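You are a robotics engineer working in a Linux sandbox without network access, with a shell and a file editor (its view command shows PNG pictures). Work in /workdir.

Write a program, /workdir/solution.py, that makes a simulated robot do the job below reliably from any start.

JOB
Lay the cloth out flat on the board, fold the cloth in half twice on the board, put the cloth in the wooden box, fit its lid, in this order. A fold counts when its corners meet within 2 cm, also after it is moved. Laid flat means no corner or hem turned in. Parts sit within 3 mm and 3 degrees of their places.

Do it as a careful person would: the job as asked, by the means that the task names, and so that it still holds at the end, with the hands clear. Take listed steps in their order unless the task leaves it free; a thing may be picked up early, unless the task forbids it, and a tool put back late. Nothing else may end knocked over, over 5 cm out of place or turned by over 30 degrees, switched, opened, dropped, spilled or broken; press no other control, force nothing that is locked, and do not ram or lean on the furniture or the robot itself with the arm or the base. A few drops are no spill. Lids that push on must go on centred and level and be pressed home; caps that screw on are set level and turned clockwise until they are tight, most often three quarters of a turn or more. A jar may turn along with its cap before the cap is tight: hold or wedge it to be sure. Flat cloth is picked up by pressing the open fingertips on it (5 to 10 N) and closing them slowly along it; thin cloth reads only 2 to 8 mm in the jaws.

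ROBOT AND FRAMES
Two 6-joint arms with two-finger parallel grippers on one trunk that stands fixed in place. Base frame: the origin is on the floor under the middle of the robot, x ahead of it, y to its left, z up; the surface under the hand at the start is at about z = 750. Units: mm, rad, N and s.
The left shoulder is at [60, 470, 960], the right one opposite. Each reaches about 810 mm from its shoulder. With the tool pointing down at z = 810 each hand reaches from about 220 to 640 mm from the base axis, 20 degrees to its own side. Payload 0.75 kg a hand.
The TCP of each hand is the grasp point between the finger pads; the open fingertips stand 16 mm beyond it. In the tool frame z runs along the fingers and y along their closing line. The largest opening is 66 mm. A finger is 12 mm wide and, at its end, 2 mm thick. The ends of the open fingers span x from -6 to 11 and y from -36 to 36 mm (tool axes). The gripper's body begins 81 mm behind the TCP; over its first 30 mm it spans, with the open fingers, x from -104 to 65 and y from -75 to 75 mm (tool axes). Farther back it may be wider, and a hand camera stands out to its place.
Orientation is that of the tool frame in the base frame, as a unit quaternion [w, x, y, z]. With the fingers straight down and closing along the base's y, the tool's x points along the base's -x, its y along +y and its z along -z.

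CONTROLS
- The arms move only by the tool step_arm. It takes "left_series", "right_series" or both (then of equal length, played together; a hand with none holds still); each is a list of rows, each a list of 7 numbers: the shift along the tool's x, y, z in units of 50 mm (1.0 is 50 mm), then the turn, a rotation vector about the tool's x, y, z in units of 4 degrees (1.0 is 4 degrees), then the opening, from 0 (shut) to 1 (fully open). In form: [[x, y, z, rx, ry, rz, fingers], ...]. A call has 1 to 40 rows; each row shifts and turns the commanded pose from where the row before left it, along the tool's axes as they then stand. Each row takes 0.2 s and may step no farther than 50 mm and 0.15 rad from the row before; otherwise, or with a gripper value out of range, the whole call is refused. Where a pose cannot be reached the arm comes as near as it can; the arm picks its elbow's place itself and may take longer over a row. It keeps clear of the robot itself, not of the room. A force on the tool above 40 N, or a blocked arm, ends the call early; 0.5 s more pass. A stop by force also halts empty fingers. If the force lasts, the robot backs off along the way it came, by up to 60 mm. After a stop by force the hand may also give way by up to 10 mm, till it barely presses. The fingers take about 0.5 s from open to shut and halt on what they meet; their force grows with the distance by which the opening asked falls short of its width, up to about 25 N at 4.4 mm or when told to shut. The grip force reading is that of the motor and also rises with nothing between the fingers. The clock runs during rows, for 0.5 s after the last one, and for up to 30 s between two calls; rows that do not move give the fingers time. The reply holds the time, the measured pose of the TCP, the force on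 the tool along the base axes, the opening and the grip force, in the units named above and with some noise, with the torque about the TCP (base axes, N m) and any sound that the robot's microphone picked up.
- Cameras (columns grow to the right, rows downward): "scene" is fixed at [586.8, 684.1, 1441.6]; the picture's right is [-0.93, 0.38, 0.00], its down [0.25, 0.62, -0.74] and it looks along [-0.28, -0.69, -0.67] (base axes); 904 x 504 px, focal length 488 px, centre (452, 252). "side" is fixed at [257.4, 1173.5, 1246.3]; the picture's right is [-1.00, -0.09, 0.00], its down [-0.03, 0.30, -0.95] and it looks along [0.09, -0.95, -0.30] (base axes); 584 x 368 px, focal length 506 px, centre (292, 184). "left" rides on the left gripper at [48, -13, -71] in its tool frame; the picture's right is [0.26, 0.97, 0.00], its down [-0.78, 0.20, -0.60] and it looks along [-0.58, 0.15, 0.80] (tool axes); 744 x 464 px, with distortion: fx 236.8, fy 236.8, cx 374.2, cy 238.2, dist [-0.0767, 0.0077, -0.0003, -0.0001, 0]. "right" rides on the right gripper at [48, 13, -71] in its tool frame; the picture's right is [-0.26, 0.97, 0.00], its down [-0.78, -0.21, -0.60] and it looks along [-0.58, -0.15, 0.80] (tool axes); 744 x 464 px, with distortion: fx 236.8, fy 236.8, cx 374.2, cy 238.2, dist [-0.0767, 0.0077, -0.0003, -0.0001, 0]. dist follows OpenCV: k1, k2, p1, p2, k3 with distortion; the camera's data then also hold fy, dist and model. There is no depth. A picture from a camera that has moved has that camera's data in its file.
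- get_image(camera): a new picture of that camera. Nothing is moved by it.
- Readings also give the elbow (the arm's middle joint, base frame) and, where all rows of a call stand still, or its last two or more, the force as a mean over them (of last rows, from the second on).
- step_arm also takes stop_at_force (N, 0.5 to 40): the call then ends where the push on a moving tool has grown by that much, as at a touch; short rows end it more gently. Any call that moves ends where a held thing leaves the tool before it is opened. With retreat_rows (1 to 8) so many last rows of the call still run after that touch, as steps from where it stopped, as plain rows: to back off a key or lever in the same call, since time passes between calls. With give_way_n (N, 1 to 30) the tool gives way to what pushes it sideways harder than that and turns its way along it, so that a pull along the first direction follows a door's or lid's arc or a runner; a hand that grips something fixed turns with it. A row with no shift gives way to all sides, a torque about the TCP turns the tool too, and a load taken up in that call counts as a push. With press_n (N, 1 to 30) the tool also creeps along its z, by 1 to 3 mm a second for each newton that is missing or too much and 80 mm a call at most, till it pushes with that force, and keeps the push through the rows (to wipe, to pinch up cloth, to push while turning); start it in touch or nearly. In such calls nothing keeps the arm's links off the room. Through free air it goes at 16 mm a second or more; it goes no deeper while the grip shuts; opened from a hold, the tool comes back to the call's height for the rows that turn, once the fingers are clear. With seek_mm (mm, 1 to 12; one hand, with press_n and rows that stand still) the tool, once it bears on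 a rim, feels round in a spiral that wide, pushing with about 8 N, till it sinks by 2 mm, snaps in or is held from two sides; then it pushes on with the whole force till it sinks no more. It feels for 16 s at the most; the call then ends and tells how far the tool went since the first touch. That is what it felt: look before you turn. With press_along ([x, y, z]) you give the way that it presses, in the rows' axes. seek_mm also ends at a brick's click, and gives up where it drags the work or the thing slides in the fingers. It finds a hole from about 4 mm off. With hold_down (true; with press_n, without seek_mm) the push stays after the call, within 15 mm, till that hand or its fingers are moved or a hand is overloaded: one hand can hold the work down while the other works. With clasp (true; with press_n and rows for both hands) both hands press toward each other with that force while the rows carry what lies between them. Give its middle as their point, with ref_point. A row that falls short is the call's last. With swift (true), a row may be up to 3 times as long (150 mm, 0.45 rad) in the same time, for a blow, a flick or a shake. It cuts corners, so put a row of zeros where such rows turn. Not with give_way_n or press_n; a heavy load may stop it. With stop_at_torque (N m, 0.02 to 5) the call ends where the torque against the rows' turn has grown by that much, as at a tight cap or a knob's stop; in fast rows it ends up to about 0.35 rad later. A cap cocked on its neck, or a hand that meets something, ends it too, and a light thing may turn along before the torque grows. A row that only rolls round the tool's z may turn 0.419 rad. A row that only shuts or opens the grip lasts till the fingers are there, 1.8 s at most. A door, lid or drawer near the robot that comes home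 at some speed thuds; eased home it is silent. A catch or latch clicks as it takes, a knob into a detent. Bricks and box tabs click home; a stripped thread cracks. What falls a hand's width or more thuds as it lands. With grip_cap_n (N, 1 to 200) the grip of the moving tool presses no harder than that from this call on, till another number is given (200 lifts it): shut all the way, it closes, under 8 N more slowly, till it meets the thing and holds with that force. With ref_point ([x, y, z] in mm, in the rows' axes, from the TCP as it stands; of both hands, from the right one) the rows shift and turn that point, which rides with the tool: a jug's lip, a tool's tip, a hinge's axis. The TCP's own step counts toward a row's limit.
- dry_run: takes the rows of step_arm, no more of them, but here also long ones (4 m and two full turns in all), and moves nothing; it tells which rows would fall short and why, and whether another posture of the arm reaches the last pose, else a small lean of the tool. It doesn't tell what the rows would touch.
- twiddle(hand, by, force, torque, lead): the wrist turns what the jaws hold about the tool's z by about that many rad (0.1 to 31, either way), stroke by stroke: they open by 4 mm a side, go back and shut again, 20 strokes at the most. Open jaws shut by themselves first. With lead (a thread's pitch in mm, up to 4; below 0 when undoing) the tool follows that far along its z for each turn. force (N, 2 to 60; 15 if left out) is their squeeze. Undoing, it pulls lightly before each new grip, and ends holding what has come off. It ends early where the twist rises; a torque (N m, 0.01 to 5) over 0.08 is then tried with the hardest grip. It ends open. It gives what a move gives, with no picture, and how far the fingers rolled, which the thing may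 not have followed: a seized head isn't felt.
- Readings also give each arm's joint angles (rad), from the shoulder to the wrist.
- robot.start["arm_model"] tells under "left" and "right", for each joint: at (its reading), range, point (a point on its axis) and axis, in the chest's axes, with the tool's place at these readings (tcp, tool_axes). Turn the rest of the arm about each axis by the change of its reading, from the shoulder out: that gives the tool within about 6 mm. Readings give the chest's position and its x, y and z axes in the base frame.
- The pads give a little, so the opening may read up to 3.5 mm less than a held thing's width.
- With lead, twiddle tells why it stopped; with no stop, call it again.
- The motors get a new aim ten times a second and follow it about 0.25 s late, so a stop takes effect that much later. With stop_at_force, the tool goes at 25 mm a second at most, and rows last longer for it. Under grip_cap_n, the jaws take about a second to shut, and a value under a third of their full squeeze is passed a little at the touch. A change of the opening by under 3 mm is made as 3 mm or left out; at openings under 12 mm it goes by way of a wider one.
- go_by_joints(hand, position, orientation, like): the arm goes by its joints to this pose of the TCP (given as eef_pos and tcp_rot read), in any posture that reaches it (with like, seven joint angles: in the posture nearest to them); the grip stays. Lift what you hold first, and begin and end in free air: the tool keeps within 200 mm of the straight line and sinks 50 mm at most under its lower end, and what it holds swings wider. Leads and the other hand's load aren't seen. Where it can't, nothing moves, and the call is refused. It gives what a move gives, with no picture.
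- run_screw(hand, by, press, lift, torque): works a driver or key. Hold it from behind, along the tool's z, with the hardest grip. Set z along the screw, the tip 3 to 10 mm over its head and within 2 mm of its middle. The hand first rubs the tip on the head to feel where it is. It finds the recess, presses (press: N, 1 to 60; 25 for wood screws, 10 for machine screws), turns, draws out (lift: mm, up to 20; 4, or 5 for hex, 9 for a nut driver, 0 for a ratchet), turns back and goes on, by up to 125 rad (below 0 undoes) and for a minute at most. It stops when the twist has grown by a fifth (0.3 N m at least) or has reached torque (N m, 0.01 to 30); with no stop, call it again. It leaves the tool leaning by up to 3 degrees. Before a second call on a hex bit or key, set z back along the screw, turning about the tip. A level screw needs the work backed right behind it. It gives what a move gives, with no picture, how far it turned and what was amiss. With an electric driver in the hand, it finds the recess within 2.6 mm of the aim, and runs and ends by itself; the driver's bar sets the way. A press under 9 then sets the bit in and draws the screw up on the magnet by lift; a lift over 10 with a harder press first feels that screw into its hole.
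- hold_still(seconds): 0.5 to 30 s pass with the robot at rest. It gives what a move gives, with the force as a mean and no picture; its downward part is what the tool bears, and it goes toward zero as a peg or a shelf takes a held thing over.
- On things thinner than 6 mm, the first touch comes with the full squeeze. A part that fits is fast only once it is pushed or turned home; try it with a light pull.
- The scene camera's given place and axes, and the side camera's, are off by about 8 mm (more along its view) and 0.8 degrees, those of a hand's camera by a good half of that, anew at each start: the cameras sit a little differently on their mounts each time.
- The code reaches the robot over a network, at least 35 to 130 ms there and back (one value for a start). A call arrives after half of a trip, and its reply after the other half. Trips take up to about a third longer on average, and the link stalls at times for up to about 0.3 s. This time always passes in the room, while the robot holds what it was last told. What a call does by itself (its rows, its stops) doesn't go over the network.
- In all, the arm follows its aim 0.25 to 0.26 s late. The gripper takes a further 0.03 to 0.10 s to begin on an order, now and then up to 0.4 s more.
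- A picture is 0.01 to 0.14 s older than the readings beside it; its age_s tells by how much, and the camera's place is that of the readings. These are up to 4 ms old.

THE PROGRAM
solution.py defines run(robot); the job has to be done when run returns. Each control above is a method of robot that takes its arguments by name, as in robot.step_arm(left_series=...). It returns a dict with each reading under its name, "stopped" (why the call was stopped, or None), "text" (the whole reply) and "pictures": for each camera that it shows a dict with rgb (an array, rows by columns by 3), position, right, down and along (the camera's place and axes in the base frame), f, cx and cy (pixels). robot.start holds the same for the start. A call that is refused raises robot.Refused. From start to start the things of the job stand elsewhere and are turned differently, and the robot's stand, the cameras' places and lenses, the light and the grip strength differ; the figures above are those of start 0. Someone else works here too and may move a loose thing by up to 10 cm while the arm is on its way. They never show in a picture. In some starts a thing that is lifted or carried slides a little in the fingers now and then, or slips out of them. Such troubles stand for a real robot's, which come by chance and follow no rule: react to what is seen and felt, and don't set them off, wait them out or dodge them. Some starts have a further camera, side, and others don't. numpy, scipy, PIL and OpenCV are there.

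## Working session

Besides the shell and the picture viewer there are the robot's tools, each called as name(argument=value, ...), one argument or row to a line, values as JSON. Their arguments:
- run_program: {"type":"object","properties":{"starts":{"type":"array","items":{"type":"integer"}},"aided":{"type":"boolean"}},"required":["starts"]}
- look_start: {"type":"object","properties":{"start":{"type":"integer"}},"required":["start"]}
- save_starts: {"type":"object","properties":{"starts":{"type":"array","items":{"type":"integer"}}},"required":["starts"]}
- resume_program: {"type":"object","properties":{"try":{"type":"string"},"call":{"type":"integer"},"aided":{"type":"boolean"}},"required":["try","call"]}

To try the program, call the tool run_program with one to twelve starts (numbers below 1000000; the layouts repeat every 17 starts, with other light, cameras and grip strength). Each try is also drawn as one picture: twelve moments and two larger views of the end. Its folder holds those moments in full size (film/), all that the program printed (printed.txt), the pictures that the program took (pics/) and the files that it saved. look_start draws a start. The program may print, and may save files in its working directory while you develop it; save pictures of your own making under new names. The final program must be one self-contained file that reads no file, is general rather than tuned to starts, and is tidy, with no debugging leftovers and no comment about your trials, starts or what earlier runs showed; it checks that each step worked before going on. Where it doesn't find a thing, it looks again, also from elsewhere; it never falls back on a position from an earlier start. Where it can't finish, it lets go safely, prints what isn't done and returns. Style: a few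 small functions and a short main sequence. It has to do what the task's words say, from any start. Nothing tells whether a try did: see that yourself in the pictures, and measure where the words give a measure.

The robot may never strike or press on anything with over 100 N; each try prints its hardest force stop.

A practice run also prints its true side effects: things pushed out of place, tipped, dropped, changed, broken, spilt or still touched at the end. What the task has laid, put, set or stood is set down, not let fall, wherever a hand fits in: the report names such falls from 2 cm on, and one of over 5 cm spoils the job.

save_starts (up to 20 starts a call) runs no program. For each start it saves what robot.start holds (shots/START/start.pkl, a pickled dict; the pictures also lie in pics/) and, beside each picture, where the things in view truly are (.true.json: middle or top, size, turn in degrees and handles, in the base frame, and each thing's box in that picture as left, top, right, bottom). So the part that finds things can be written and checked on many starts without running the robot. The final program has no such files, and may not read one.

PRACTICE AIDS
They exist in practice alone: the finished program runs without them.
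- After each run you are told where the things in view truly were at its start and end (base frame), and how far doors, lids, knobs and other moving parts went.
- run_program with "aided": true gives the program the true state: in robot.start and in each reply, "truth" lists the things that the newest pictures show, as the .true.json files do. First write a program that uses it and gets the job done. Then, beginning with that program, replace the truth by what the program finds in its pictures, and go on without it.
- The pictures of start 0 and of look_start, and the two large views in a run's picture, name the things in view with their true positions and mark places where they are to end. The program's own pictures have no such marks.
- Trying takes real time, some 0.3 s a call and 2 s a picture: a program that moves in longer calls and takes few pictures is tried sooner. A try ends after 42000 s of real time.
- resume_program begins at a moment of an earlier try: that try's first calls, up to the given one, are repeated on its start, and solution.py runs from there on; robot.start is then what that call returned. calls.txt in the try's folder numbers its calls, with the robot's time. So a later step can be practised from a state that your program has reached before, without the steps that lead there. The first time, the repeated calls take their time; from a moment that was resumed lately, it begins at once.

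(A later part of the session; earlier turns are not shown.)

```bash
cd /workdir && cat src/a_head.py src/b_arm.py src/c_view.py
```

```text
"""Spread a cloth on the board, fold it twice, put it in the wooden box and fit the lid.

Lengths are in mm and angles in rad, in the base frame. A hand's pose is the point between
its fingertips and the tool's rotation matrix. A step without a pose holds the hand still.
"""
from collections import namedtuple
from contextlib import contextmanager, suppress
from itertools import combinations, permutations, product, zip_longest

import cv2
import numpy as np
from scipy import ndimage
from scipy.optimize import least_squares
from scipy.spatial.transform import Rotation
from scipy.special import expit

BOARD, BOARD_HEIGHT = 420.0, 6.0
CLOTH, CHECK, MARGIN, NEARLY_OPEN = 315.0, 33.4, 23.0, .78
BOX, BOX_HEIGHT, BOX_DEPTH = 216.0, 45.0, 39.0
LID_HEIGHT, LID_PLATE, KNOB = 14.0, 7.0, 28.0
UPPER_ARM, FOREARM, HAND, FINGER = np.array([59.55, 0.0, 300.0]), 300.0, 215.7, 16.0
PLATE_FRONT, TABLE_TINT, PATIENCE_S = 158.0, (.83, 1, 1.18), 5400
X, Y, UP = np.eye(3)
DEG, QUARTER = np.pi / 180, np.pi / 2

Square = namedtuple("Square", "centre yaw")
Corner = namedtuple("Corner", "place inward merit broad", defaults=(True,))
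Step = namedtuple("Step", "tip rot opening", defaults=(None, None, None))


class Trouble(Exception):
    """A step could not be done as planned."""


# ---------------------------------------------------------------- geometry

def turn(vector):
    return cv2.Rodrigues(np.asarray(vector, float))[0]


def turn_between(first, second):
    return Rotation.from_matrix(first.T @ second).as_rotvec()


def length(vectors):
    return np.linalg.norm(vectors, axis=-1)


def mix(first, second, share):
    return first + (second - first) * share


def heading(angle):
    return np.array([np.cos(angle), np.sin(angle), 0.0])


def bearing(vector):
    return np.arctan2(vector[1], vector[0])


def wrap(angle, period=2 * np.pi):
    return (angle + period / 2) % period - period / 2


def place_on(square, ahead, left, up=0.0):
    """A point given from the middle of a square, along its sides."""
    return square.centre + turn(UP * square.yaw) @ np.array([ahead, left, up], float)


def within(square, points):
    """Points as seen from the middle of a square: ahead, left and up."""
    return (points - square.centre) @ turn(UP * square.yaw)


def off_centre(square, points):
    """How far points lie from the middle of a square, along whichever of its sides that is farther."""
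    return abs(within(square, points))[..., :2].max(-1)


def shifted(steps, shift):
    return {arm: Step(step.tip + shift, step.rot) for arm, step in steps.items()}


def pointing(yaw, lean=0.0):
    """Fingers down with the camera facing yaw, and the fingertips leant that way."""
    return turn(UP * yaw) @ turn(-Y * lean) @ np.diag([-1.0, 1.0, -1.0])


def sideways(arm, yaw, lean, roll=0):
    """A hand pointing across yaw from its own side, one finger above the other, and rolled forward; in degrees."""
    return pointing(yaw - arm.side * QUARTER, lean * DEG) @ turn(-UP * arm.side * (90 + roll) * DEG)


def over_finger(lower, rot, opening):
    """The step that brings the lower fingertip to this place."""
    return Step(lower + rot[:, 1] * np.sign(rot[2, 1]) * opening * 33, rot, opening)


# ---------------------------------------------------------------- arms

class Arm:
    """Kinematics of one arm, with the errors of its joints, its foot and its camera."""

    SPREAD = np.r_[np.array([1, .5, .5, 3, 3, 4]) * DEG, 6, 4, 3, 6, 6, 6, [.5 * DEG] * 3, .01, 2, 2]
    BODY = np.array([(x, y * side, z) for side in (1, -1) for x, y, z in (
        (0, 40, 0), (0, 68, -80), (-30, 76, -97), (30, 76, -97), (-104, 25, -100), (68, 25, -90))])

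    def __init__(self, name, reading):
        self.name, self.side = name, 1 if name == "left" else -1
        self.shoulder = np.array([60.0, 470.0 * self.side, 960.0])
        self.error = np.zeros(len(self.SPREAD))
        self.read(reading)
        self.aim, self.opening = None, 1.0
        self.goal = Step(*self.pose())
        picture = reading["pictures"][name]
        self.mount = (self.goal.rot.T @ (picture["position"] - self.goal.tip),
                      self.goal.rot.T @ camera_axes(picture))

    def read(self, reading):
        self.joints = np.delete(reading[self.name + "_joint angles"], 2)
        self.joints[[0, 3, 5]] *= -self.side
        self.planned = self.joints
        self.width = reading[self.name + "_width"]
        self.squeeze = reading[self.name + "_grasp_force"]

    @property
    def holding(self):
        return self.opening == 0 and self.width > .7

    def forward(self, q):
        upper = turn(UP * q[0]) @ turn(Y * q[1])
        fore = upper @ turn(Y * (q[2] - QUARTER))
        rot = fore @ turn(X * q[3]) @ turn(Y * q[4]) @ turn(X * q[5]) @ turn(Y * QUARTER)
        return self.shoulder + upper @ UPPER_ARM + fore[:, 0] * FOREARM + rot[:, 2] * HAND, rot

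    def pose(self, joints=None):
        """The true pose at these joint readings."""
        tip, rot = self.forward((self.joints if joints is None else joints) + self.error[:6])
        return tip + self.error[6:9], rot

    def solve(self, tip, rot):
        """The joint readings at a true pose; NaN where it is too far."""
        wrist = tip - self.error[6:9] - rot[:, 2] * HAND - self.shoulder
        out, far, upper = length(wrist[:2]), length(wrist), length(UPPER_ARM)
        if far > upper + FOREARM:
            return np.full(6, np.nan)
        lean = np.arctan2(out, wrist[2])
        lean -= np.arccos((upper ** 2 + far ** 2 - FOREARM ** 2) / (2 * upper * far))
        dip = np.arctan2(upper * np.cos(lean) - wrist[2], out - upper * np.sin(lean))
        lean -= np.arctan2(UPPER_ARM[0], UPPER_ARM[2])
        m = (turn(UP * bearing(wrist)) @ turn(Y * dip)).T @ rot @ turn(-Y * QUARTER)
        return np.array([bearing(wrist), lean, dip - lean + QUARTER, np.arctan2(m[1, 0], -m[2, 0]),
                         np.arccos(m[0, 0]), np.arctan2(m[0, 1], m[0, 2])]) - self.error[:6]

    def reaches(self, tip, rot):
        """Whether the joints allow a pose and the hand keeps off the robot's base plate."""
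        q = self.solve(tip, rot)
        body = tip + self.BODY @ rot.T
        over_plate = (body[:, 0] < PLATE_FRONT + 20) & (abs(body[:, 1]) < 660) & (body[:, 2] < 852)
        return bool(-.65 < q[1] < 1.19 and .55 < q[2] < 2.9 and abs(q[3]) < 2.9 and .25 < q[4] < 2.12
                    and abs(q[5]) < 2.95 and not over_plate.any())

    def step_to(self, tip, rot, opening=None, back=0.0):
        """A step to this pose, or back from it along the fingers, which lean as far as the arm's reach asks."""
        axis = heading(bearing(tip - self.shoulder) - QUARTER)
        for angle in sorted(np.arange(-30, 76, 3) * DEG, key=abs):
            leant = turn(axis * angle) @ rot
            if self.reaches(tip - leant[:, 2] * back, leant):
                return Step(tip - leant[:, 2] * back, leant, opening)
        raise Trouble(f"the {self.name} hand does not reach {np.round(tip)}")

    def level_step(self, tip, yaw, opening, slack=0, least=0):
        """A step to tip with both fingertips level, facing within slack degrees of yaw; or None."""
        leans = range(least or -36, 46, 3)
        for lean, off in sorted(product(leans, range(-slack, slack + 1, 10)),
                                key=lambda choice: abs(choice[0] - 5) + abs(choice[1])):
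            rot = pointing(yaw + off * DEG, lean * DEG)
            if all(self.reaches(tip + UP * up, rot) for up in (-8, 60)):
                return Step(tip, rot, opening)
        return None

    @staticmethod
    def lag(joints, motion):
        """How far friction and weight keep the joints behind their aim in a motion."""
        forward = np.array([.15, -.1 - .5 * joints[1], .13, .2, .13, .2])
        backward = -np.array([.15, 1.34 + 1.3 * joints[1], .9, .2, .35, .2])
        return mix(backward, forward, np.clip(.5 + motion / (.3 * DEG), 0, 1)) * DEG

    def rows(self, aims):
        """The rows of step_arm that lead through these joint angles."""
        poses = [self.forward(aim) for aim in aims]
        return np.array([[*(b - a - (b_rot - a_rot)[:, 2] * FINGER) @ a_rot / 50,
                          *turn_between(a_rot, b_rot) / (4 * DEG), self.opening]
                         for (a, a_rot), (b, b_rot) in zip(poses, poses[1:])])

    def rows_needed(self, step, speed):
        if step.tip is None:
            return 1
        rows = self.rows(np.linspace(self.planned, self.solve(step.tip, step.rot), 7))
        return int(6 * max(length(rows[:, :3]).max() * 250 / speed, length(rows[:, 3:6]).max() / 1.9) + 1.6)

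    def rows_to(self, step, count):
        """Make a step the new goal. Gives its rows, which take up the lag as early as they can."""
        opening, aims = self.opening, [self.aim] * (count + 1)
        self.opening = opening if step.opening is None else step.opening
        if step.tip is not None:
            start, self.planned, self.goal = self.planned, self.solve(step.tip, step.rot), step
            lags = self.aim - start, self.lag(self.planned, self.planned - start)
            for ramp in range(1, count + 1):
                aims = np.linspace(start, self.planned, count + 1)
                aims += mix(*lags, np.minimum(np.arange(count + 1) / ramp, 1)[:, None])
                if (length(self.rows(aims)[:, :6].reshape(-1, 2, 3)) < (1, 2.14)).all():
                    break
        self.aim, rows = aims[-1], self.rows(aims)
        rows[:, 6] = np.linspace(opening, self.opening, count + 1)[1:]
        return rows.tolist()

    def view(self, picture, joints=None):
        """A picture of this hand's camera, placed where the camera truly is."""
        tip, rot = self.pose(joints)
        place, axes = self.mount
        place = place + self.error[9:12]
        edges = [np.cross(Y, 12 * X - place)]
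        edges += [np.cross([24, 0, 60], [8, 29 * side, 0] - place) * side for side in (1, -1)]
        return View(picture, tip + rot @ place, rot @ turn(self.error[12:15]) @ axes, self.error[15:],
                    rot @ np.transpose(edges))


# ---------------------------------------------------------------- pictures

def camera_axes(picture):
    axes = np.column_stack([picture[key] for key in ("right", "down", "along")])
    return Rotation.from_matrix(axes).as_matrix()


def developed(picture, gains=1.0):
    """The picture with a smooth, colour-balanced copy, in which overexposed channels stay the brightest."""
    rgb = picture["rgb"] * np.float32(gains)
    rgb = mix(rgb, rgb.max(2, keepdims=True), np.clip(picture["rgb"] / 10 - 24.3, 0, 1))
    return dict(picture, smooth=cv2.GaussianBlur(rgb.astype(np.float32), (0, 0), .7) + 4)


def warmth(colours):
    """Clearly positive on wood and on the board, clearly negative on the blue table."""
    return np.log(colours[..., 0] / colours[..., 2])


class View:
    """A picture with the place, axes and lens of its camera."""

    def __init__(self, picture, place, axes, lens_error=(0, 0, 0), fingers=-np.outer(UP, [1, 1, 1])):
        self.image, self.place, self.axes, self.fingers = picture["smooth"], place, axes, fingers
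        self.focal = np.array([picture["f"], picture.get("fy", picture["f"])]) * (1 + lens_error[0])
        self.middle = np.array([picture["cx"], picture["cy"]]) - .5 + lens_error[1:]
        self.distortion = np.array(picture.get("dist", np.zeros(5)), float)

    def pixels(self, points):
        seen = (points - self.place) @ self.axes
        x, y = np.moveaxis(seen[..., :2] / np.maximum(seen[..., 2:], 1.0), -1, 0)
        k1, k2, p1, p2, k3 = self.distortion
        r2 = np.minimum(x * x + y * y, 9)
        scale = 1 + r2 * (k1 + r2 * (k2 + r2 * k3)) + 2 * (p1 * y + p2 * x) * (r2 < 9)
        return np.stack([x * scale + p2 * r2, y * scale + p1 * r2], -1) * self.focal + self.middle

    def colours(self, pixels):
        """Colours at a 2-D array of pixels; black outside the picture."""
        pixels = np.clip(pixels, -9, 4000).astype(np.float32)
        return cv2.remap(self.image, pixels, None, cv2.INTER_LINEAR, borderValue=(4, 4, 4))

    def shows(self, points):
        """Whether points are in the picture, and before the open fingers or between them."""
        pixels = self.pixels(points)
        inside = (pixels > 2) & (pixels < np.array(self.image.shape[1::-1]) - 3)
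        free = (points - self.place) @ self.fingers > 0
        return inside.all(-1) & (free[..., 0] | free[..., 1:].all(-1))


def slab_outline(square, size, height, eye):
    """Points on the outline of a square slab as seen from eye, and the outline's direction there."""
    points, ways = [], []
    for out in (heading(square.yaw + k * QUARTER) for k in range(4)):
        middle, way = square.centre + out * size / 2, np.cross(UP, out)
        middle = middle - UP * height * ((eye - middle) @ out > 0)
        points += [middle + way * size * share for share in np.linspace(-.46, .46, 24)]
        ways += [way] * 24
    return np.array(points), np.array(ways)


def find_edges(view, points, ways, reach):
    """Where brown first gives way to blue across an expected outline: found, pixels, normals."""
    pixels = view.pixels(points)
    along = view.pixels(points + ways) - pixels
    normals = along[:, ::-1] * [-1, 1] / (length(along)[:, None] + 1e-9)
    offsets = np.arange(-reach - 3, reach + 3.1, .5)
    colours = view.colours(pixels[:, None] + offsets[:, None] * normals[:, None])
    warm, tint = warmth(colours), colours[..., 0] - colours[..., 2]
    crossing = (warm[:, :-12] > .3) & (warm[:, 12:] < -.17)
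    crossing &= np.arange(crossing.shape[1]) < crossing.argmax(1)[:, None] + 12
    fall = (tint[:, 4:-8] - tint[:, 8:-4]) * crossing
    first = fall.argmax(1)
    profile = np.take_along_axis(tint, first[:, None] + np.arange(13), 1)
    brown = np.clip((profile - profile[:, -1:]) / (profile[:, :1] - profile[:, -1:] + 1e-6), 0, 1)
    shift = offsets[first] + (brown.sum(1) - .5) / 2
    return fall.max(1) > 3, pixels + shift[:, None] * normals, normals


def fit_outlines(model, size, reaches, extra=lambda: ()):
    """Fit the size unknowns of model, which gives (view, points, ways) for each picture.

    The unknowns are in units of their expected spread. Gives them and the edge points that agree.
    """
    def misses(x):
        return np.concatenate([((view.pixels(points) - pixels) * normals).sum(1)[found]
                               for (view, points, _), (found, pixels, normals) in zip(model(x), edges)])

    def cost(x):
        miss = misses(x) * 8 / reach
        return np.r_[np.sign(miss) * np.sqrt(np.log1p(miss ** 2)), extra(), x]

    x = np.zeros(size)
    for reach in reaches:
        edges = [find_edges(*outline, reach) for outline in model(x)]
        x = least_squares(cost, x, max_nfev=12).x
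    return x, int((abs(misses(x)) < 1.5).sum())


def ground(centre, yaw, half, pitch):
    """A level grid of points; its first index runs along yaw and its second to the left of that."""
    line = np.arange(-half, half + 1, pitch, dtype=float)
    return centre + line[:, None, None] * heading(yaw) + line[:, None] * heading(yaw + QUARTER)


def white_balance(views, around):
    """Gains that take a strong colour cast out of these views, judged by the table: the bluest thing around."""
    points = ground(around, 0, 500, 10)[30:71]
    colours = np.vstack([view.colours(view.pixels(points))[view.shows(points)] for view in views])
    colours = colours[colours.sum(1) > .7 * np.percentile(colours.sum(1), 60)]
    table = np.median(colours[warmth(colours).argsort()[:len(colours) // 4]], 0)
    cast = np.log(table / table[1] / TABLE_TINT)
    return np.exp(np.clip(cast, -.05, .05) - cast)


def find_square(view, around, half, size, allowed=lambda points: True):
    """The square of this size that is most brown within and most blue around, and its score."""
    best, inner = (-np.inf, None), int(size / 5) | 1
    for yaw in np.arange(0, 90, 3) * DEG:
        points = ground(around, yaw, half, 5)
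        colours = view.colours(view.pixels(points))
        brown = (warmth(colours) > .3) & (colours[..., 0] > 1.12 * colours[..., 1]) & allowed(points)
        blue = (warmth(colours) < -.17).astype(float)
        rim = [ndimage.uniform_filter(blue, n) * n * n for n in (inner + 6, inner)]
        score = ndimage.uniform_filter(brown - blue, inner) + .5 * (rim[0] - rim[1]) / (12 * inner + 36)
        if score.max() > best[0]:
            best = score.max(), Square(points.reshape(-1, 3)[score.argmax()], yaw)
    return best


def fingertip_pixels(views, expected):
    """The inner end of each open finger: the peak of what stays colourless in all these pictures."""
    colour = np.mean([np.ptp(view.image, axis=2) for view in views], 0)
    parts = ndimage.label(colour < .45 * np.median(colour[:150]))[0]
    across = (expected[1] - expected[0]) / length(expected[1] - expected[0])
    found = []
    for (column, row), inward in zip(expected.astype(int) - 45, (across, -across)):
        window = parts[row:row + 90, column:column + 90]
        finger = np.argwhere(window == np.bincount(window.ravel(), minlength=2)[1:].argmax() + 1)[:, ::-1]
        if not len(finger):
            return None
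        found.append(finger[(finger @ (across[::-1] * [1, -1] + .7 * inward)).argmax()] + (column, row))
    return np.array(found)
```

```bash
cd /workdir && cat src/d_rig.py src/e_sight.py
```

```text
# ---------------------------------------------------------------- moving

class Rig:
    """The robot: moves both arms together and takes pictures."""

    def __init__(self, robot):
        self.robot, self.time, self.gains = robot, 0.0, {}
        self.arms = self.left, self.right = [Arm(name, robot.start) for name in ("left", "right")]
        self.scene_error, self.board = np.zeros(6), Square(np.array([400.0, 0.0, 750.0]), 0.0)

    def picture(self, camera):
        return developed(self.robot.get_image(camera=camera)["pictures"][camera], self.gains.get(camera, 1.0))

    def scene(self, picture=None):
        picture = picture or self.picture("scene")
        return View(picture, picture["position"] + self.scene_error[:3],
                    turn(self.scene_error[3:]) @ camera_axes(picture))

    def look(self, arm):
        return arm.view(self.picture(arm.name))

    def read(self, reading):
        self.time = reading["time_s"]
        for arm in self.arms:
            arm.read(reading)
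        return reading["stopped"] or ("a hand fell short" if "out of reach" in reading["text"] else None)

    def anchor(self, arm):
        """Rows count from the commanded pose: make that the pose at which the hand stands."""
        arm.aim = arm.joints + arm.lag(arm.joints, 0)
        tip, rot = arm.forward(arm.aim)
        like = np.insert(arm.aim * np.where([1, 0, 0, 1, 0, 1], -arm.side, 1), 2, 0)
        try:
            self.read(self.robot.go_by_joints(
                hand=arm.name, position=(tip - rot[:, 2] * FINGER).tolist(), like=like.tolist(),
                orientation=np.roll(Rotation.from_matrix(rot).as_quat(), 1).tolist()))
        except self.robot.Refused as refusal:
            print("going on from the pose as read:", refusal)

    def move(self, paths, speed=220.0, tries=3, **options):
        """Take each hand along its steps, all in time with each other."""
        loaded = [arm for arm in paths if arm.holding and all(not step.opening for step in paths[arm])]
        for arm, steps in paths.items():
            if any(step.tip is not None and np.isnan(arm.solve(*step[:2])).any() for step in steps):
                raise Trouble(f"the way is out of the {arm.name} hand's reach")
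            if arm.aim is None:
                self.anchor(arm)
        rows = {arm: [] for arm in paths}
        for steps in zip_longest(*paths.values(), fillvalue=Step()):
            count = max(arm.rows_needed(step, speed) for arm, step in zip(paths, steps))
            for arm, step in zip(paths, steps):
                rows[arm] += arm.rows_to(step, count)
        for first in range(0, len(rows[arm]), 40):
            series = {arm.name + "_series": rows[arm][first:first + 40] for arm in paths}
            stopped = self.read(self.robot.step_arm(**series, **options))
            if stopped:
                break
        if stopped or "press_n" in options:
            for arm in paths:
                arm.aim, arm.goal = None, Step(*arm.pose())
        if not all(arm.holding for arm in loaded):
            raise Trouble("a hand lost its hold")
        if stopped:
            # The stop for a lost load also comes when only a loose layer of cloth leaves the fingers.
            if tries == 1 or not ("left the tool" in stopped or "fell short" in stopped):
                raise Trouble(stopped)
            passed = np.argmin([length(step.tip - arm.goal.tip) for step in paths[arm] if step.tip is not None] or 0)
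            self.move({arm: steps[passed:] for arm, steps in paths.items()}, speed, tries - 1)

    def carry(self, *targets, speed=200.0, opening=None, **options):
        """Take the hands through these targets as if a bar joined them."""
        arms = list(targets[0])
        paths = {arm: [] for arm in arms}
        for start, end in zip([{arm: arm.goal for arm in arms}, *targets], targets):
            tips = np.array([[target[arm].tip for arm in arms] for target in (start, end)])
            middles = tips.mean(1)
            spokes = tips - middles[:, None]
            swing = wrap(bearing(spokes[1, 0]) - bearing(spokes[0, 0]))
            turns = {arm: turn_between(start[arm].rot, end[arm].rot) for arm in arms}
            count = max(*length(tips[1] - tips[0]) / 60, *length(list(turns.values())) / .35)
            for share in np.linspace(0, 1, int(count) + 2)[1:]:
                for arm, first, last in zip(arms, *spokes):
                    spoke = turn(UP * swing * share) @ mix(first, turn(-UP * swing) @ last, share)
                    rot = start[arm].rot @ turn(turns[arm] * share)
                    paths[arm].append(arm.step_to(mix(*middles, share) + spoke, rot, opening))
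        self.move(paths, speed, **options)

    def press(self, holds, force, openings, slides=None, **options):
        """Press down while the fingers go through these openings. Till they are shut, each row slides the hand."""
        series = {arm.name + "_series": [
            [*(slides[arm] @ hold.rot / 50 if slides and opening else (0, 0, 0)), 0, 0, 0,
             min(opening, hold.opening or 1)] for opening in openings] for arm, hold in holds.items()}
        along = -np.mean([arm.pose()[1][2] for arm in holds], 0)
        stopped = self.read(self.robot.step_arm(**series, press_n=force, press_along=along.tolist(), **options))
        for arm, rows in zip(holds, series.values()):
            arm.aim, arm.goal, arm.opening = None, Step(*arm.pose()), rows[-1][6]
        return stopped

    def rise(self, arm):
        """A step straight up, clear of what stands on the table."""
        return arm.step_to(arm.goal.tip + UP * max(self.board.centre[2] + 120 - arm.goal.tip[2], 0), arm.goal.rot)

    def park(self, arms):
        """Take these hands out of the way, each to its own side."""
        if arms:
            self.move({arm: [self.rise(arm), arm.step_to(arm.shoulder + [300, 60 * arm.side, 70], pointing(0))]
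                       for arm in arms})

    def grip(self, arms, opening):
        self.move({arm: [Step(opening=opening)] for arm in arms})


def spot_board(rig):
    """The rough place of the board, from the scene camera or else from the hands' cameras."""
    rig.gains.clear()
    rig.gains["scene"] = white_balance([rig.scene()], rig.board.centre)
    for arm in (None, None, rig.right, rig.left):
        score, rough = find_square(rig.look(arm) if arm else rig.scene(), rig.board.centre - UP * 4, 950, BOARD)
        if score > .7:
            return Square(rough.centre, wrap(rough.yaw + 20 * DEG, QUARTER) - 20 * DEG)
        rig.park(rig.arms)
    raise Trouble("the board is not in view")


def look_around(rig, rough):
    """Each hand's pictures of the board from many sides, with its joint angles. Sets their colour balance."""
    shots = {arm: [] for arm in rig.arms}
    for ahead, out, up, yaw, lean in ((-60, 230, 260, 30, -10), (-90, 190, 150, -10, -5), (0, 330, 230, 85, 5),
                                      (90, 270, 190, 130, 5), (40, 200, 290, 80, -5)):
        rig.move({arm: [arm.step_to(place_on(rough, ahead, out * arm.side, up),
                                    pointing(rough.yaw - yaw * DEG * arm.side, lean * DEG), 1.0), Step(), Step()]
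                  for arm in rig.arms})
        for arm in rig.arms:
            shots[arm].append((rig.picture(arm.name), arm.joints))
    for arm in rig.arms:
        rig.gains[arm.name] = white_balance([arm.view(*shot) for shot in shots[arm]], rough.centre)
    return {arm: [(developed(picture, rig.gains[arm.name]), joints) for picture, joints in shots[arm]] for arm in shots}


def calibrate(rig, rough):
    """Fit the board's place, and the errors of the arms and cameras, to its edges seen from many sides."""
    def finger_ends(arm):
        picture, joints = shots[arm][0]
        tip, rot = arm.pose(joints)
        return arm.view(picture, joints).pixels(tip + np.array([[8, -33.4, 0], [8, 33.4, 0]]) @ rot.T)

    def finger_misses():
        return 2 * np.ravel([finger_ends(arm) - seen for arm, seen in ends.items() if seen is not None])

    def model(x):
        rig.board = Square(rough.centre + x[:3] * 25, rough.yaw + x[3] * 3 * DEG)
        rig.scene_error = x[4:10] * np.repeat([10, .8 * DEG], 3)
        for arm, error in zip(rig.arms, x[10:].reshape(len(rig.arms), -1)):
            arm.error = error * Arm.SPREAD
        views = [rig.scene(scene)] + [arm.view(*shot) for arm in shots for shot in shots[arm]]
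        return [(view, *slab_outline(rig.board, BOARD, BOARD_HEIGHT, view.place)) for view in views]

    if any(length(rough.centre - arm.shoulder) > 900 for arm in rig.arms):
        raise Trouble("only one hand reaches the board")
    scene, shots = rig.picture("scene"), look_around(rig, rough)
    ends = {arm: fingertip_pixels([arm.view(*shot) for shot in shots[arm]], finger_ends(arm)) for arm in shots}
    x, agreeing = fit_outlines(model, 10 + len(Arm.SPREAD) * len(rig.arms), (45, 25, 10, 4), finger_misses)
    model(x)
    SAY('agree', agreeing, rig.gains)
    if agreeing < 450:
        raise Trouble("the cameras do not agree on the board")


# ---------------------------------------------------------------- seeing the cloth

def largest_part(mask):
    parts = ndimage.label(mask)[0]
    return parts == np.bincount(parts.ravel(), minlength=2)[1:].argmax() + 1


class Cloth:
    """The cloth as seen from above: a level grid with its footprint."""

    PITCH = 2.0

    def __init__(self, views, around, board, half=300):
        self.points = ground(np.r_[around[:2], board.centre[2] + 2], 0, half, self.PITCH)
        shown = np.array([view.shows(self.points) for view in views])
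        colours = np.array([view.colours(view.pixels(self.points)) for view in views])
        pale = np.array([self.pale(view, seen, board) for view, seen in zip(views, colours)])
        allowed = (self.points[..., 0] > PLATE_FRONT - 8) | (abs(self.points[..., 1]) > 680)
        allowed &= (abs((self.points - board.centre) @ turn(UP * board.yaw)) < (280, 590, 9)).all(-1)
        largest = largest_part(ndimage.binary_opening((pale | ~shown).all(0) & pale.any(0) & allowed, np.ones((3, 3))))
        self.mask = ndimage.binary_fill_holes(ndimage.binary_closing(largest, np.ones((3, 3))))
        self.whole = ndimage.binary_erosion(shown.any(0), iterations=3)[self.mask].all()
        self.cells = self.points[self.mask]
        self.share = len(self.cells) * (self.PITCH / CLOTH) ** 2
        self.roomy = (self.points - board.centre) @ heading(board.yaw + QUARTER) > 10 - BOARD / 2
        self.raised = pale.any(0) & ~pale.all(0) & shown.all(0)

    @staticmethod
    def pale(view, colours, board):
        """Which colours are neither blue like the table nor as dark or as yellow as the board."""
        brown = view.colours(view.pixels(ground(*board, BOARD / 2 - 6, 6)))
        brown = brown[(warmth(brown) > .33) & (brown[..., 0] > np.maximum(1.17 * brown[..., 1], 70))]
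        brown = np.median(brown, 0) if len(brown) > 200 else (130, 100, 75)
        red, green, blue = np.moveaxis(colours / brown, -1, 0)
        warm = warmth(colours) > -.12
        lit = (blue > 1.25) & (green < .96 * blue)
        shaded = (blue > .8) & (green < 1.02 * blue) & (red < .9 * green) & (red > .63 * blue)
        return ndimage.binary_closing(warm & (lit | shaded) & (blue > .58 * ndimage.maximum_filter(blue * warm, 7)))

    def at(self, layer, points):
        cells = (np.asarray(points) - self.points[0, 0])[..., :2] / self.PITCH
        return ndimage.map_coordinates(layer.astype(float), np.moveaxis(cells, -1, 0), order=1)

    def corner(self, first, second):
        """Where the edges meet that face these two ways."""
        if self.share < .01:
            raise Trouble("the cloth is not where it was")
        inner = self.cells[(self.cells @ (first + second)).argmax()] - 32 * (first + second)
        steps, band = np.arange(.5, 60)[:, None, None], np.arange(-20, 21, 4)[:, None]
        return inner + sum(way * np.median(self.at(self.mask, inner + steps * way + band * other).sum(0))
                           for way, other in permutations((first, second)))

    def frame(self):
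        """The rectangle around the cloth: its middle, its yaw, and its depth and width."""
        middle, sizes, angle = cv2.minAreaRect(self.cells[:, :2].astype(np.float32))
        quarters = -round(angle / 90)
        return np.r_[middle, self.cells[0, 2]], angle * DEG + quarters * QUARTER, np.roll(sizes, quarters)

    def axes(self):
        """The ways ahead and to the left along the sides of the cloth."""
        return turn(UP * self.frame()[1]).T[:2]

    def outer_corners(self):
        """The corners of the cloth as a rectangle: far left, near left, near right and far right."""
        way, across = self.axes()
        return np.array([self.corner(way * out, across * side) for out, side in ((1, 1), (-1, 1), (-1, -1), (1, -1))])

    def sides(self):
        """The lengths of its far, left, near and right sides."""
        corners = self.outer_corners()
        return length(corners - np.roll(corners, 1, 0))

    def bluntness(self):
        """How far the cloth stays back from each of its outer corners."""
        return length(self.cells - self.outer_corners()[:, None]).min(1)

    def tips(self):
        """The tips of the outline, likeliest first. The cloth's own corners are sharp, low and far out."""
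        def around(layer, radius):
            disc = length(ground(np.zeros(3), 0, radius, self.PITCH)) < radius
            return cv2.filter2D(layer.astype(float), -1, disc / disc.sum())

        blunt = np.where(self.mask, around(self.mask, 30), 1)
        odds = 6.7 - 26 * blunt - 6 * around(self.raised, 36) + length(self.points - self.cells.mean(0)) / 65
        peaks = (odds == ndimage.maximum_filter(odds, 25)) & (blunt < .45) & self.roomy
        tips = [Corner(place, bearing(self.cells[length(self.cells - place) < 45].mean(0) - place), chance, broad)
                for place, chance, broad in zip(self.points[peaks], expit(odds[peaks]), blunt[peaks] > .235)]
        return sorted(tips, key=lambda tip: -tip.merit)

    def square_corners(self):
        """The places where the outline is most like a right angle, the best first."""
        line = np.arange(-21, 70, self.PITCH)
        wedge, found = np.float32(np.minimum.outer(line, line) > 0), []
        for yaw in np.arange(0, 360, 4) * DEG:
            points = ground(self.cells.mean(0), yaw, 300, self.PITCH)
            misfit = cv2.matchTemplate(np.float32(self.at(self.mask, points)), wedge, cv2.TM_SQDIFF) / wedge.size
            found += [Corner(points[i + 10:i + 12, j + 10:j + 12].mean((0, 1)), yaw + QUARTER / 2, 1 - misfit[i, j])
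                      for i, j in np.argwhere((misfit == ndimage.minimum_filter(misfit, 31)) & (misfit < .07))]
        found.sort(key=lambda corner: -corner.merit)
        return [corner for k, corner in enumerate(found)
                if all(length(corner.place - better.place) > 50 for better in found[:k])]


def lookout(arm, centre, scale=1.0):
    """A pose from which this hand's camera sees the surroundings of centre, clear of the fingers."""
    for back, off in product(range(190, 600, 50), (90, 75, 60, 45)):
        yaw, lean = -arm.side * off * DEG, np.arctan2(back + 160, 440) - 22 * DEG
        tip = centre + (UP * 370 - heading(yaw) * back) * scale
        rot = pointing(yaw, lean) @ turn(UP * arm.side * 10 * DEG)
        if arm.reaches(tip, rot):
            return Step(tip, rot, 1.0)
    raise Trouble(f"the {arm.name} hand cannot look at {np.round(centre)}")


def survey(rig, centre):
    """Lift the hands and take a picture of centre with each of them."""
    if any(arm.holding for arm in rig.arms):
        let_go(rig)
    rig.move({arm: [rig.rise(arm), lookout(arm, centre), Step()] for arm in rig.arms})
    return [rig.look(arm) for arm in rig.arms]


def find_cloth(rig, expected):
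    """Look for the cloth where it is expected, then all along the table."""
    for centre in (expected, *(place_on(rig.board, 0, left) for left in (0, 360, -250))):
        for _ in range(2):
            cloth = Cloth(survey(rig, centre), centre, rig.board)
            if cloth.share < .07:
                break
            if cloth.whole:
                return cloth
            centre = cloth.cells.mean(0)
        else:
            return cloth
    raise Trouble("the cloth is not in view")
```

```bash
cd /workdir && cat src/g_fold.py src/h_box.py; cat tmp/g2.py
```

```text
# ---------------------------------------------------------------- folding

def shut_on_cloth(rig, arm, fewest, most):
    """Shut the fingers. Gives whether the opening fits so many layers, held by their faces."""
    rig.move({arm: [Step(opening=0.0), Step(), Step()]}, grip_cap_n=10)
    SAY('gripped', arm.width, arm.squeeze, rig.robot.in_hand(arm) if rig.look(arm) else 0)
    return .65 + .8 * fewest < arm.width < 1.3 + 1.05 * most


class Edge:
    """The left edge of the board, where the left hand gets under a far (end 1) or near (end -1) corner."""

    def __init__(self, rig, corner, end):
        self.rig, self.arm, self.end = rig, rig.left, end
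        self.ahead, self.left, _ = within(rig.board, corner)

    def jaws(self, aside, inside, up, opening=1.0, lean=62, roll=0):
        """The pose with the lower fingertip so far aside from the corner and inside the edge."""
        lower = place_on(self.rig.board, self.ahead - self.end * aside, BOARD / 2 - inside, up)
        return over_finger(lower, sideways(self.arm, self.rig.board.yaw, lean, 90 + (90 - roll) * self.end), opening)

    def overhang(self):
        """Look from beside the board. Notes where the corner is, and gives how far the hem beside it juts out."""
        rig, arm, board = self.rig, self.arm, self.rig.board
        beside = self.jaws(50, -40, 38 + 11 * self.end)
        rig.move({arm: [rig.rise(arm), self.jaws(50, -50, 90), beside, Step(), Step()]})
        view, points = rig.look(arm), ground(place_on(board, self.ahead, BOARD / 2), board.yaw, 60, 1.5)
        colours, cells = view.colours(view.pixels(points)), within(board, points) - Y * BOARD / 2
        warm = (warmth(colours) > 0) & (colours[..., 0] > 80) & view.shows(points)
        pale, ends = Cloth.pale(view, colours, board), np.where(warm, cells[..., 1], -60).max(1)
        bare_edge = np.clip(np.median([0, *ends[(pale.sum(1) < 10) & (ends > -8)]]), 0, 10)
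        layers = ndimage.binary_opening(pale | warm & (cells[..., 1] > bare_edge + 3), np.ones((1, 2)))
        joined = ndimage.binary_closing(layers, np.ones((1, 8)))
        cells = cells[largest_part(ndimage.binary_opening(joined, np.ones((4, 4))))]
        if len(cells) < 200:
            raise Trouble("the left hand does not see its corner")
        self.ahead = cells[(cells @ (Y + X * self.end)).argmax(), 0]
        return cells[abs(cells[:, 0] - self.ahead + self.end * 17) < 5, 1].max(initial=-60)

    def take(self, layers, aside, shift):
        """Get all layers between the fingers. Several are stiff enough to be shifted on up the lower finger."""
        rig, arm, jaws, roll = self.rig, self.arm, self.jaws, 20 * (layers == 4)
        for wanted in (9, 15, 20) if layers == 1 else (4, 0, 8):
            lack = 0
            for rest in range(4, -1, -1):
                overhang = self.overhang()
                SAY('lack', round(wanted - overhang), rig.robot.nearest(place_on(rig.board, self.ahead, BOARD / 2 + overhang)))
                if -3 * layers < overhang - wanted < 6 or not rest:
                    break
                lack = (wanted + 1.5 - overhang) / (2 if (wanted - overhang) * lack < 0 else 1)
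                shift(lack)
            rig.move({arm: [jaws(aside, -17 - max(overhang, 0), up) for up in (15, 0)]}, 100)
            rig.press({arm: arm.goal}, 2, [1.0] * 6)
            rig.press({arm: arm.goal}, 2, [1.0] * 8, {arm: (jaws(aside, 4, 0).tip - arm.goal.tip) * (X + Y) / 8})
            if layers > 1:
                shift(26 - overhang)
            reached = (self.ahead - within(rig.board, arm.goal.tip)[0]) * self.end
            rig.robot.both(('at edge', arm.pose()[0] - jaws(0, 0, -6).tip), [arm])
            rig.move({arm: [jaws(reached, *point) for point in (
                (-2, 4), (-1, 6, .7, 59, roll / 3), (1, 8, .4, 56, roll / 1.5), (2, 10, .12, 54, roll))]}, 16)
            if shut_on_cloth(rig, arm, layers, layers):
                return
            rig.move({arm: [jaws(reached, inside, 10, .6, 58) for inside in (0, -55)]}, 60, grip_cap_n=200)
        raise Trouble("the left hand missed its corner")

    def take_layers(self, layers, aside):
        """Take a corner of the folded cloth, which the right hand shifts."""
        rig, across = self.rig, heading(self.rig.board.yaw + QUARTER)
        place = place_on(rig.board, self.ahead - self.end * 60, min(self.left, BOARD / 2) - 62)
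        press_on(rig, {rig.right: place - across * max(place[1] + .65 * place[0] - 345, 0)})
        self.take(layers, aside, lambda far: drag(rig, {rig.right: across * far}))


def take_from_hem(rig, cloth):
    """Take the near right corner by its faces with the right hand, while the left one holds its hem up."""
    (left, right), hem = rig.arms, Hem(rig, cloth, rig.right)
    SAY('tent', hem.nearer)
    for far, entry in np.array([(94, 10), (90, 3), (85, -2)]) - (hem.nearer, hem.nearer / 6):
        hem.run_along(-1, entry, 35, ((5, mix(50, far, .5), 33, 9), (20, far, 30, 9)))
        if shut_on_cloth(rig, right, 1, 1):
            break
        hem.withdraw()
    else:
        raise Trouble("the right hand missed its corner")
    rig.move({left: [hem.lowered(10)], right: [hem.jaws(-far - 10, 28, 16, 0, 0.0)]}, 80)
    unpinch(rig, {left: hem.hold})
    rig.move({left: [rig.rise(left)], right: [hem.jaws(-far - 35, 36, 16, 0, 0.0)]})


def held_corner(rig, arm, view, usual):
    """How far the corner in these fingers lies to their side and behind their tips, as the other hand sees it."""
    tip, rot = arm.pose()
    plane = ground(np.zeros(3), 0, 70, 1)[..., (1, 2, 0)]
    colours = view.colours(view.pixels(tip + plane @ rot.T))
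    brightness = colours[..., 0] / np.median(colours[80:110, 50:90, 0]) * Cloth.pale(view, colours, rig.board)
    for least in (.63, .72, .82, .5):
        pale = largest_part(ndimage.binary_fill_holes(ndimage.binary_opening(brightness > least, np.ones((3, 3)))))
        cells, hidden = plane[pale], ndimage.binary_closing(pale, np.ones((1, 31))) & ~pale
        if (length(cells) < 25).sum() < 100:
            continue
        hem, finger = cells[cells[:, 0] > -24, 2].min(), plane[hidden & (length(plane - 4 * X) < 16), 2]
        bite = max(np.clip(finger.max() - 2, -6, 6) - hem, 4) if len(finger) > 15 else max(-hem, 4)
        aside = cells[cells[:, 2] < max(hem + 8, 0), 0].max() + bite / 5 - 6
        SAY('held', round(aside), round(2 - bite), rig.robot.in_hand(arm))
        if (abs(np.subtract((aside, bite), usual)) <= (18, 22)).all():
            aside, bite = mix(np.array(usual), (aside, bite), np.array([.75, .65]))
            return aside, -bite - 3
    raise Trouble(f"the {arm.name} hand holds its corner badly")


def lower_corner(rig, arm, way):
    """The far corner of the cloth's lower half, as the hand sees it that carries the upper half."""
    part = Cloth([rig.look(arm)], arm.goal.tip + way * 110, rig.board, 100)
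    SAY('lower', rig.robot.nearest(part.corner(way, np.cross(UP, way) * arm.side))[:2])
    return part.corner(way, np.cross(UP, way) * arm.side)


def carry_over(rig, held, follow=lambda step, roll: {}):
    """Roll the hands over with the corners that they hold, to just above the far corners. Gives their last poses."""
    def poses(places, on, up, roll):
        steps = {arm: Step(place + way * on + UP * up, sideways(arm, yaw, 54 + 24 * np.sin(roll * DEG) ** 2, roll))
                 for arm, place in places.items()}
        return {**steps, **follow(steps[rig.left], roll)}

    yaw, (way, across, _) = rig.board.yaw, turn(UP * rig.board.yaw).T
    span = CLOTH - 10 + sum(ahead for _, ahead in held.values())
    places = {arm: rig.left.goal.tip - UP * 13 - across * span * (arm is rig.right) for arm in held}
    rig.carry(*(poses(places, *point) for point in (
        (0, 55, 25), (5, 105, 55), (15, 135, 85), (75, 110, 120), (105, 90, 135))), speed=120)
    places = {arm: lower_corner(rig, arm, way) - way * aside + across * arm.side * ahead
              for arm, (aside, ahead) in held.items()}
    rig.carry(poses(places, -30, 55, 170), speed=100)
    rig.carry(poses(places, -6, 24, 180), speed=100)
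    return {arm: poses(places, 0, 16, 180)[arm] for arm in held}


def let_slip(rig, ends, path=((23, 0), (46, 8), (50, 70))):
    """Lift the upper fingers at these poses, and draw the hands back and up along a path."""
    def drawn_back(arm, end, back, up):
        way = heading(bearing(end.rot[:, 2]))
        return arm.step_to(end.tip - way * back + UP * up, turn(np.cross(UP, way) * back * .35 * DEG) @ end.rot)

    rig.move({arm: [end] for arm, end in ends.items()}, 40)
    rig.robot.both(('laid', [arm.pose()[0] - end.tip for arm, end in ends.items()]))
    ends = {arm: over_finger(end.tip - UP * 2, end.rot, .5) for arm, end in ends.items()}
    rig.move({arm: [end, Step()] for arm, end in ends.items()}, 30, grip_cap_n=200)
    rig.move({arm: [drawn_back(arm, end, *point) for point in path] for arm, end in ends.items()}, 60)


def first_fold(rig, cloth):
    """Take both near corners by their faces, and carry them over to the far ones."""
    def shift(lack):
        press_on(rig, {left: place_on(rig.board, edge.ahead + 32, BOARD / 2 - 25 - max(lack, 0))}, .5)
        if lack > 0:
            rig.carry(shifted({right: right.goal}, across * lack), speed=80)
        drag(rig, {left: across * lack})
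        if lack < 0:
            rig.carry(shifted({right: right.goal}, across * lack), speed=80)

    (left, right), across = rig.arms, heading(rig.board.yaw + QUARTER)
    goal = place_on(rig.board, 0, max(72, -36 - rig.board.centre[1]))
    cloth = smooth(rig, bring(rig, cloth, np.r_[411 + 150 * abs(rig.board.yaw), goal[1:]], 12))
    take_from_hem(rig, cloth)
    edge = Edge(rig, cloth.outer_corners()[1], -1)
    edge.take(1, 18, shift)
    held = {left: held_corner(rig, left, rig.look(right), (24, 6)),
            right: held_corner(rig, right, rig.look(left), (29, 31))}
    let_slip(rig, carry_over(rig, held))


def turn_strip(rig, cloth):
    """Turn the strip so that its hems lie along the left edge of the board, and press its fold flat."""
    goal = place_on(rig.board, np.clip(418 - place_on(rig.board, 0, 170)[0], -25, 45), 138)
    cloth = attempt(rig, turn_cloth, cloth, np.minimum(place_on(rig.board, 30, 70), (410, 30, np.inf)))
    near, far = cloth.outer_corners()[2:] + Y * 6
    holds = filter(None, (rig.right.level_step(mix(near, far, share), bearing(far - near) + QUARTER, 1.0)
                          for share in (.135, .237, .446, .554, .763, .865)))
    rig.move({rig.right: [Step(hold.tip + UP * up, *hold[1:]) for hold in holds for up in (45, 15, -8, -8, 45)]}, 150)
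    rig.park([rig.right])
    press_on(rig, {rig.left: cloth.frame()[0] + Y * 25})
    drag(rig, {rig.left: goal - cloth.frame()[0]})
    return goal


def second_fold(rig, cloth):
    """Carry the near end of the strip over to its far end."""
    def follow(step, roll):
        offset = across * span + UP * roll / 12 + way * (lead * np.cos(roll * DEG) - roll / 7)
        return {right: Step(step.tip + offset, hold.rot)}

    (left, right), (way, across) = rig.arms, cloth.axes()
    Edge(rig, cloth.outer_corners()[1], -1).take_layers(2, 28)
    rig.move({right: [rig.rise(right), lookout(right, left.goal.tip - across * 100, .55), Step()]})
    view = rig.look(right)
    aside, ahead = held_corner(rig, left, view, (29, 27))
    corner = Cloth([view], left.goal.tip, rig.board, 170).corner(-way, -across)
    hold = right.level_step(corner + way * 18 + across * 20, bearing(across), .72, 20, 30)
    pinch(rig, {right: hold}, 10, {right: 2 * way})
    lead, span = np.array([way, across]) @ (right.goal.tip - left.goal.tip)
    # The upper half slips back a little when the folded cloth is carried, so it is laid a little long.
    ends = carry_over(rig, {left: (aside - 4, ahead)}, follow)
    tip = right.goal.tip
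    rig.move({right: [Step(opening=1.0), Step(), right.step_to(tip + UP * 35, hold.rot)]})
    with suppress(Trouble):
        rig.move({right: [right.step_to(tip + way * on + UP * up, hold.rot, .1)
                          for on, up in ((-30, 35), (-30, -18), (20, -19), (55, -21), (35, 25))]}, 80)
    let_slip(rig, ends)
    rig.park([right])
    press_on(rig, {left: ends[left].tip - UP * 12 + way * (aside - 18) - across * (ahead + 14)}, .1)


# ---------------------------------------------------------------- box and lid

def spot_wood(view, board):
    """The rough places of the box and of the lid, which is the one with a dark knob."""
    def free(points):
        return np.all([off_centre(square, points) > size / 2 for square, size in zip(squares, (BOARD, BOX))], 0)

    def knob(square):
        red = view.colours(view.pixels(ground(square.centre + UP * 20, 0, 40, 2)))[..., 0]
        return ndimage.black_tophat(ndimage.uniform_filter(red, 5), 25)[10:-10, 10:-10].max() / np.median(red)

    squares = [board]
    for _ in range(2):
        squares.append(find_square(view, place_on(board, 40, -380, LID_HEIGHT - BOARD_HEIGHT), 380, BOX, free)[1])
    box, lid = sorted(squares[1:], key=knob)
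    return Square(box.centre + UP * (BOX_HEIGHT - LID_HEIGHT), box.yaw), lid


def fit_slab(views, rough, height, spread, least):
    """The top of the box or the lid, fitted to at least so many points of its outline in these views."""
    def square(x):
        return Square(rough.centre + x[:3] * (spread, spread, 2), wrap(rough.yaw, QUARTER) + x[3] * 5 * DEG)

    x, agreeing = fit_outlines(lambda x: [(view, *slab_outline(square(x), BOX, height, view.place)) for view in views],
                               4, (45, 25, 10, 4))
    SAY('fit', x.round(1), agreeing, square(x).centre, round(square(x).yaw / DEG, 1))
    if agreeing < least:
        raise Trouble("the box or its lid is not where it was seen")
    return square(x)


def look_down(rig, centre):
    """Pictures of centre from above, with the right hand turned three ways."""
    arm, views = rig.right, []
    for yaw in (60, 0, -60):
        rig.move({arm: [rig.rise(arm), arm.step_to(centre, pointing(yaw * DEG), 1.0, 230), Step()]})
        views.append(rig.look(arm))
    return views


def find_box_and_lid(rig, *known):
    """Measure both from nearby: where they were, or else where the scene camera or the hand's spots them."""
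    def guesses():
        yield from known
        rig.park(rig.arms)
        yield spot_wood(rig.scene(), rig.board)
        for left in (-380, -480, -280):
            rig.move({rig.right: [rig.right.step_to(place_on(rig.board, 40, left), pointing(QUARTER), 1.0, 380)]})
            yield spot_wood(rig.look(rig.right), rig.board)

    rig.park([rig.left])
    for box, lid in guesses():
        try:
            return [fit_slab(look_down(rig, rough.centre), rough, height, 25, 105)
                    for rough, height in ((box, BOX_HEIGHT), (lid, LID_PLATE))]
        except Trouble as trouble:
            print(trouble)
    raise Trouble("the box and its lid are not in view")


def draw_in(rig, cloth):
    """Slide the folded cloth wholly onto the board, beside the place on its edge where it will be picked up."""
    corner = place_on(rig.board, 410 - place_on(rig.board, 0, BOARD / 2)[0], BOARD / 2 - 22)
    press_on(rig, {rig.left: cloth.frame()[0]})
    drag(rig, {rig.left: corner - cloth.outer_corners()[0]})


def pick_up(rig, cloth):
    """Take all layers of the folded cloth at the board's edge, and hand them to the right hand by their corners."""
    (left, right), (way, across) = rig.arms, cloth.axes()
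    rig.park([left])
    Edge(rig, cloth.outer_corners()[0], 1).take_layers(4, 26)
    rig.park([right])
    start = left.goal.tip
    rig.carry(*({left: Step(start - (way + across) * back + UP * up, sideways(left, rig.board.yaw, lean, roll))}
                for back, up, lean, roll in ((5, 50, 45, 150), (20, 120, 35, 140), (60, 235, 35, 120))), speed=100)
    rig.carry({left: Step(np.array([400, 20, start[2] + 235]), sideways(left, 0, 35, 90))}, speed=120)
    tip, rot = left.pose()
    for beside, inside in ((-2, 18), (-8, 24), (-14, 30)):
        jaws = [Step(tip + rot @ (aside, 0, inside), rot[:, ::-1] * -1, 1.0) for aside in (120, 75, beside)]
        rig.move({right: jaws[:2]})
        rig.robot.both('before')
        rig.move({right: jaws[2:]}, 60)
        rig.robot.both('in')
        if shut_on_cloth(rig, right, 3, 4):
            rig.move({left: [Step(opening=.4), Step(), Step(tip - rot[:, 2] * 70, rot)]}, 80, grip_cap_n=200)
            return rig.park([left])
        rig.move({right: [Step(opening=1.0), jaws[1]]}, 80, grip_cap_n=200)
    raise Trouble("the right hand missed the corners")


def stow(rig, box):
    """Trail the folded cloth that hangs in the right hand into the box. Gives the box."""
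    def held(across, up, yaw=42, lean=38, roll=90):
        rot = sideways(arm, box.yaw + yaw * DEG, lean, roll)
        return {arm: Step(place_on(box, across - 8 * (across > -50), across, up - BOX_DEPTH), rot)}

    arm = rig.right
    rig.carry(held(-55, 245), speed=150)
    seen = fit_slab([rig.look(arm), rig.scene()], box, BOX_HEIGHT, 25, 15)
    box = seen if length(seen.centre - box.centre) > 18 else box
    rig.carry(*(held(*point) for point in (
        (-58, 205), (-80, 186), (-54, 160), (-4, 103, 53, 45, 115),
        (26, 66, 70, 57, 142), (37, 52, 80, 58, 152), (35, 30, 80, 44, 158))), speed=80)
    let_slip(rig, {arm: arm.goal}, ((20, 10), (45, 35), (50, 80)))
    return box


def settle(rig, box):
    """Look into the box, and draw the cloth to its middle if it leans on a wall. Gives it and the views."""
    for rest in (2, 1, 0):
        views = look_down(rig, box.centre)
        cloth = Cloth(views, box.centre, rig.board, 200)
        if cloth.share < .15 or off_centre(box, cloth.frame()[0]) > 60:
            raise Trouble("the cloth is not in the box")
        SAY('in box', round(cloth.share, 2), off_centre(box, cloth.cells).max().round(), cloth.sides().round(), rig.robot.offsets())
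        if off_centre(box, cloth.cells).max() < 100 or not rest:
            return cloth, views
        press_on(rig, {rig.right: cloth.frame()[0] + Y * 20})
        drag(rig, {rig.right: (box.centre - cloth.frame()[0]) * (X + Y)})


def take_lid(rig, lid):
    """Grip the knob with the fingertips on the lid."""
    arm, outward = rig.right, bearing(lid.centre - rig.right.shoulder)
    hold = within_reach(arm.level_step(lid.centre, outward + wrap(lid.yaw + QUARTER / 2 - outward, QUARTER), 1.0, 40))
    rig.move({arm: [rig.rise(arm), *(arm.step_to(hold.tip + UP * up, hold.rot, 1.0) for up in (130, 60)), Step()]})
    if length(fit_slab([rig.look(arm)], lid, LID_PLATE, 25, 8).centre - lid.centre) > 7:
        raise Trouble("the lid has moved")
    rig.carry({arm: Step(hold.tip + UP * 9, hold.rot)}, speed=100)
    grip_knob(rig)


def grip_knob(rig):
    rig.press({rig.right: rig.right.goal}, 3, [1.0] * 6 + [.8, .6, .5, .42, .34, 0.0, 0.0], grip_cap_n=200)
    if abs(rig.right.width - KNOB) > 4:
        raise Trouble("the fingers missed the knob")


def put_lid_on(rig, box, lid):
    """Set the lid on the box and press it home. If it does not seat, lay it back."""
    def too_high():
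        SAY('lid at', arm.goal.tip - home[arm].tip, round(arm.goal.tip[2] - taken[arm].tip[2], 1))
        return arm.goal.tip[2] - home[arm].tip[2]

    arm = rig.right
    take_lid(rig, lid)
    taken = {arm: arm.goal}
    rig.carry(shifted(taken, UP * 90), speed=100)
    (tip, rot, _), swing = taken[arm], turn(UP * wrap(box.yaw - lid.yaw, QUARTER))
    home = {arm: Step(box.centre + UP * LID_PLATE + swing @ (tip - lid.centre), swing @ rot)}
    rig.carry(shifted(home, UP * 55), speed=120)
    rig.carry(shifted(home, UP * 14), speed=60)
    rig.press(home, 10, [0.0] * 12)
    if too_high() > 3.5:
        rig.press(home, 22, [0.0] * 5, seek_mm=6)
    for force in (8, 21, 3):
        rig.press(home, force, [1.0] * 9)
    if abs(too_high()) > 3.5:
        grip_knob(rig)
        rig.carry(shifted(home, UP * 55), shifted(taken, UP * 90), shifted(taken, UP * 4), speed=100)
        raise Trouble("the lid did not go home")


exec(open('/workdir/dev/off.py').read())
def mkv(d): v=View.__new__(View); v.__dict__=d; v.image=v.image.astype(np.float32); return v
def parts(view, board, place, first, second):
    def overlap(way):
        ways = np.array([heading(bearing(way) + off * DEG) for off in range(-20, 21)])
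        wave = max(red @ np.exp(2j * np.pi * cells @ ways.T / CHECK), key=abs)
        return (wrap(np.angle(wave) * CHECK / (2 * np.pi) + MARGIN + 6, CHECK) - 6)
    cloth = Cloth([view], place, board, 100)
    outer, inner = cloth.corner(first, second), ndimage.binary_erosion(cloth.mask, iterations=3)
    cells, colours = cloth.points[inner] - outer, view.colours(view.pixels(cloth.points))[inner]
    weights, red = np.exp(-(length(cells + (first + second) * 40) / 30) ** 2), np.log(colours[:, 0] / colours[:, 1])
    red = weights * (red - np.average(red, weights=weights))
    return overlap(first),overlap(second),corner_gap(view,board,place,first,second)
if __name__=='__main__':
  for d,N,V,B,p,c in pickle.load(open('tmp/inbox.pkl','rb')):
    V=[mkv(v) for v in V]; B=Square(*B); C=Cloth(V,p,B,200); way,ac=C.axes()
    r=np.array([parts(v,B,C.outer_corners()[0],way,ac) for v in V]); q=c@np.array([way,ac,UP]).T
    print(d,N[0],'true',int(length(c-c[:,None]).max()+.5),np.ptp(q,axis=0).round().astype(int),'est',r.T.round().astype(int).tolist(),'exc',(C.sides()-157.5).round().astype(int))
```

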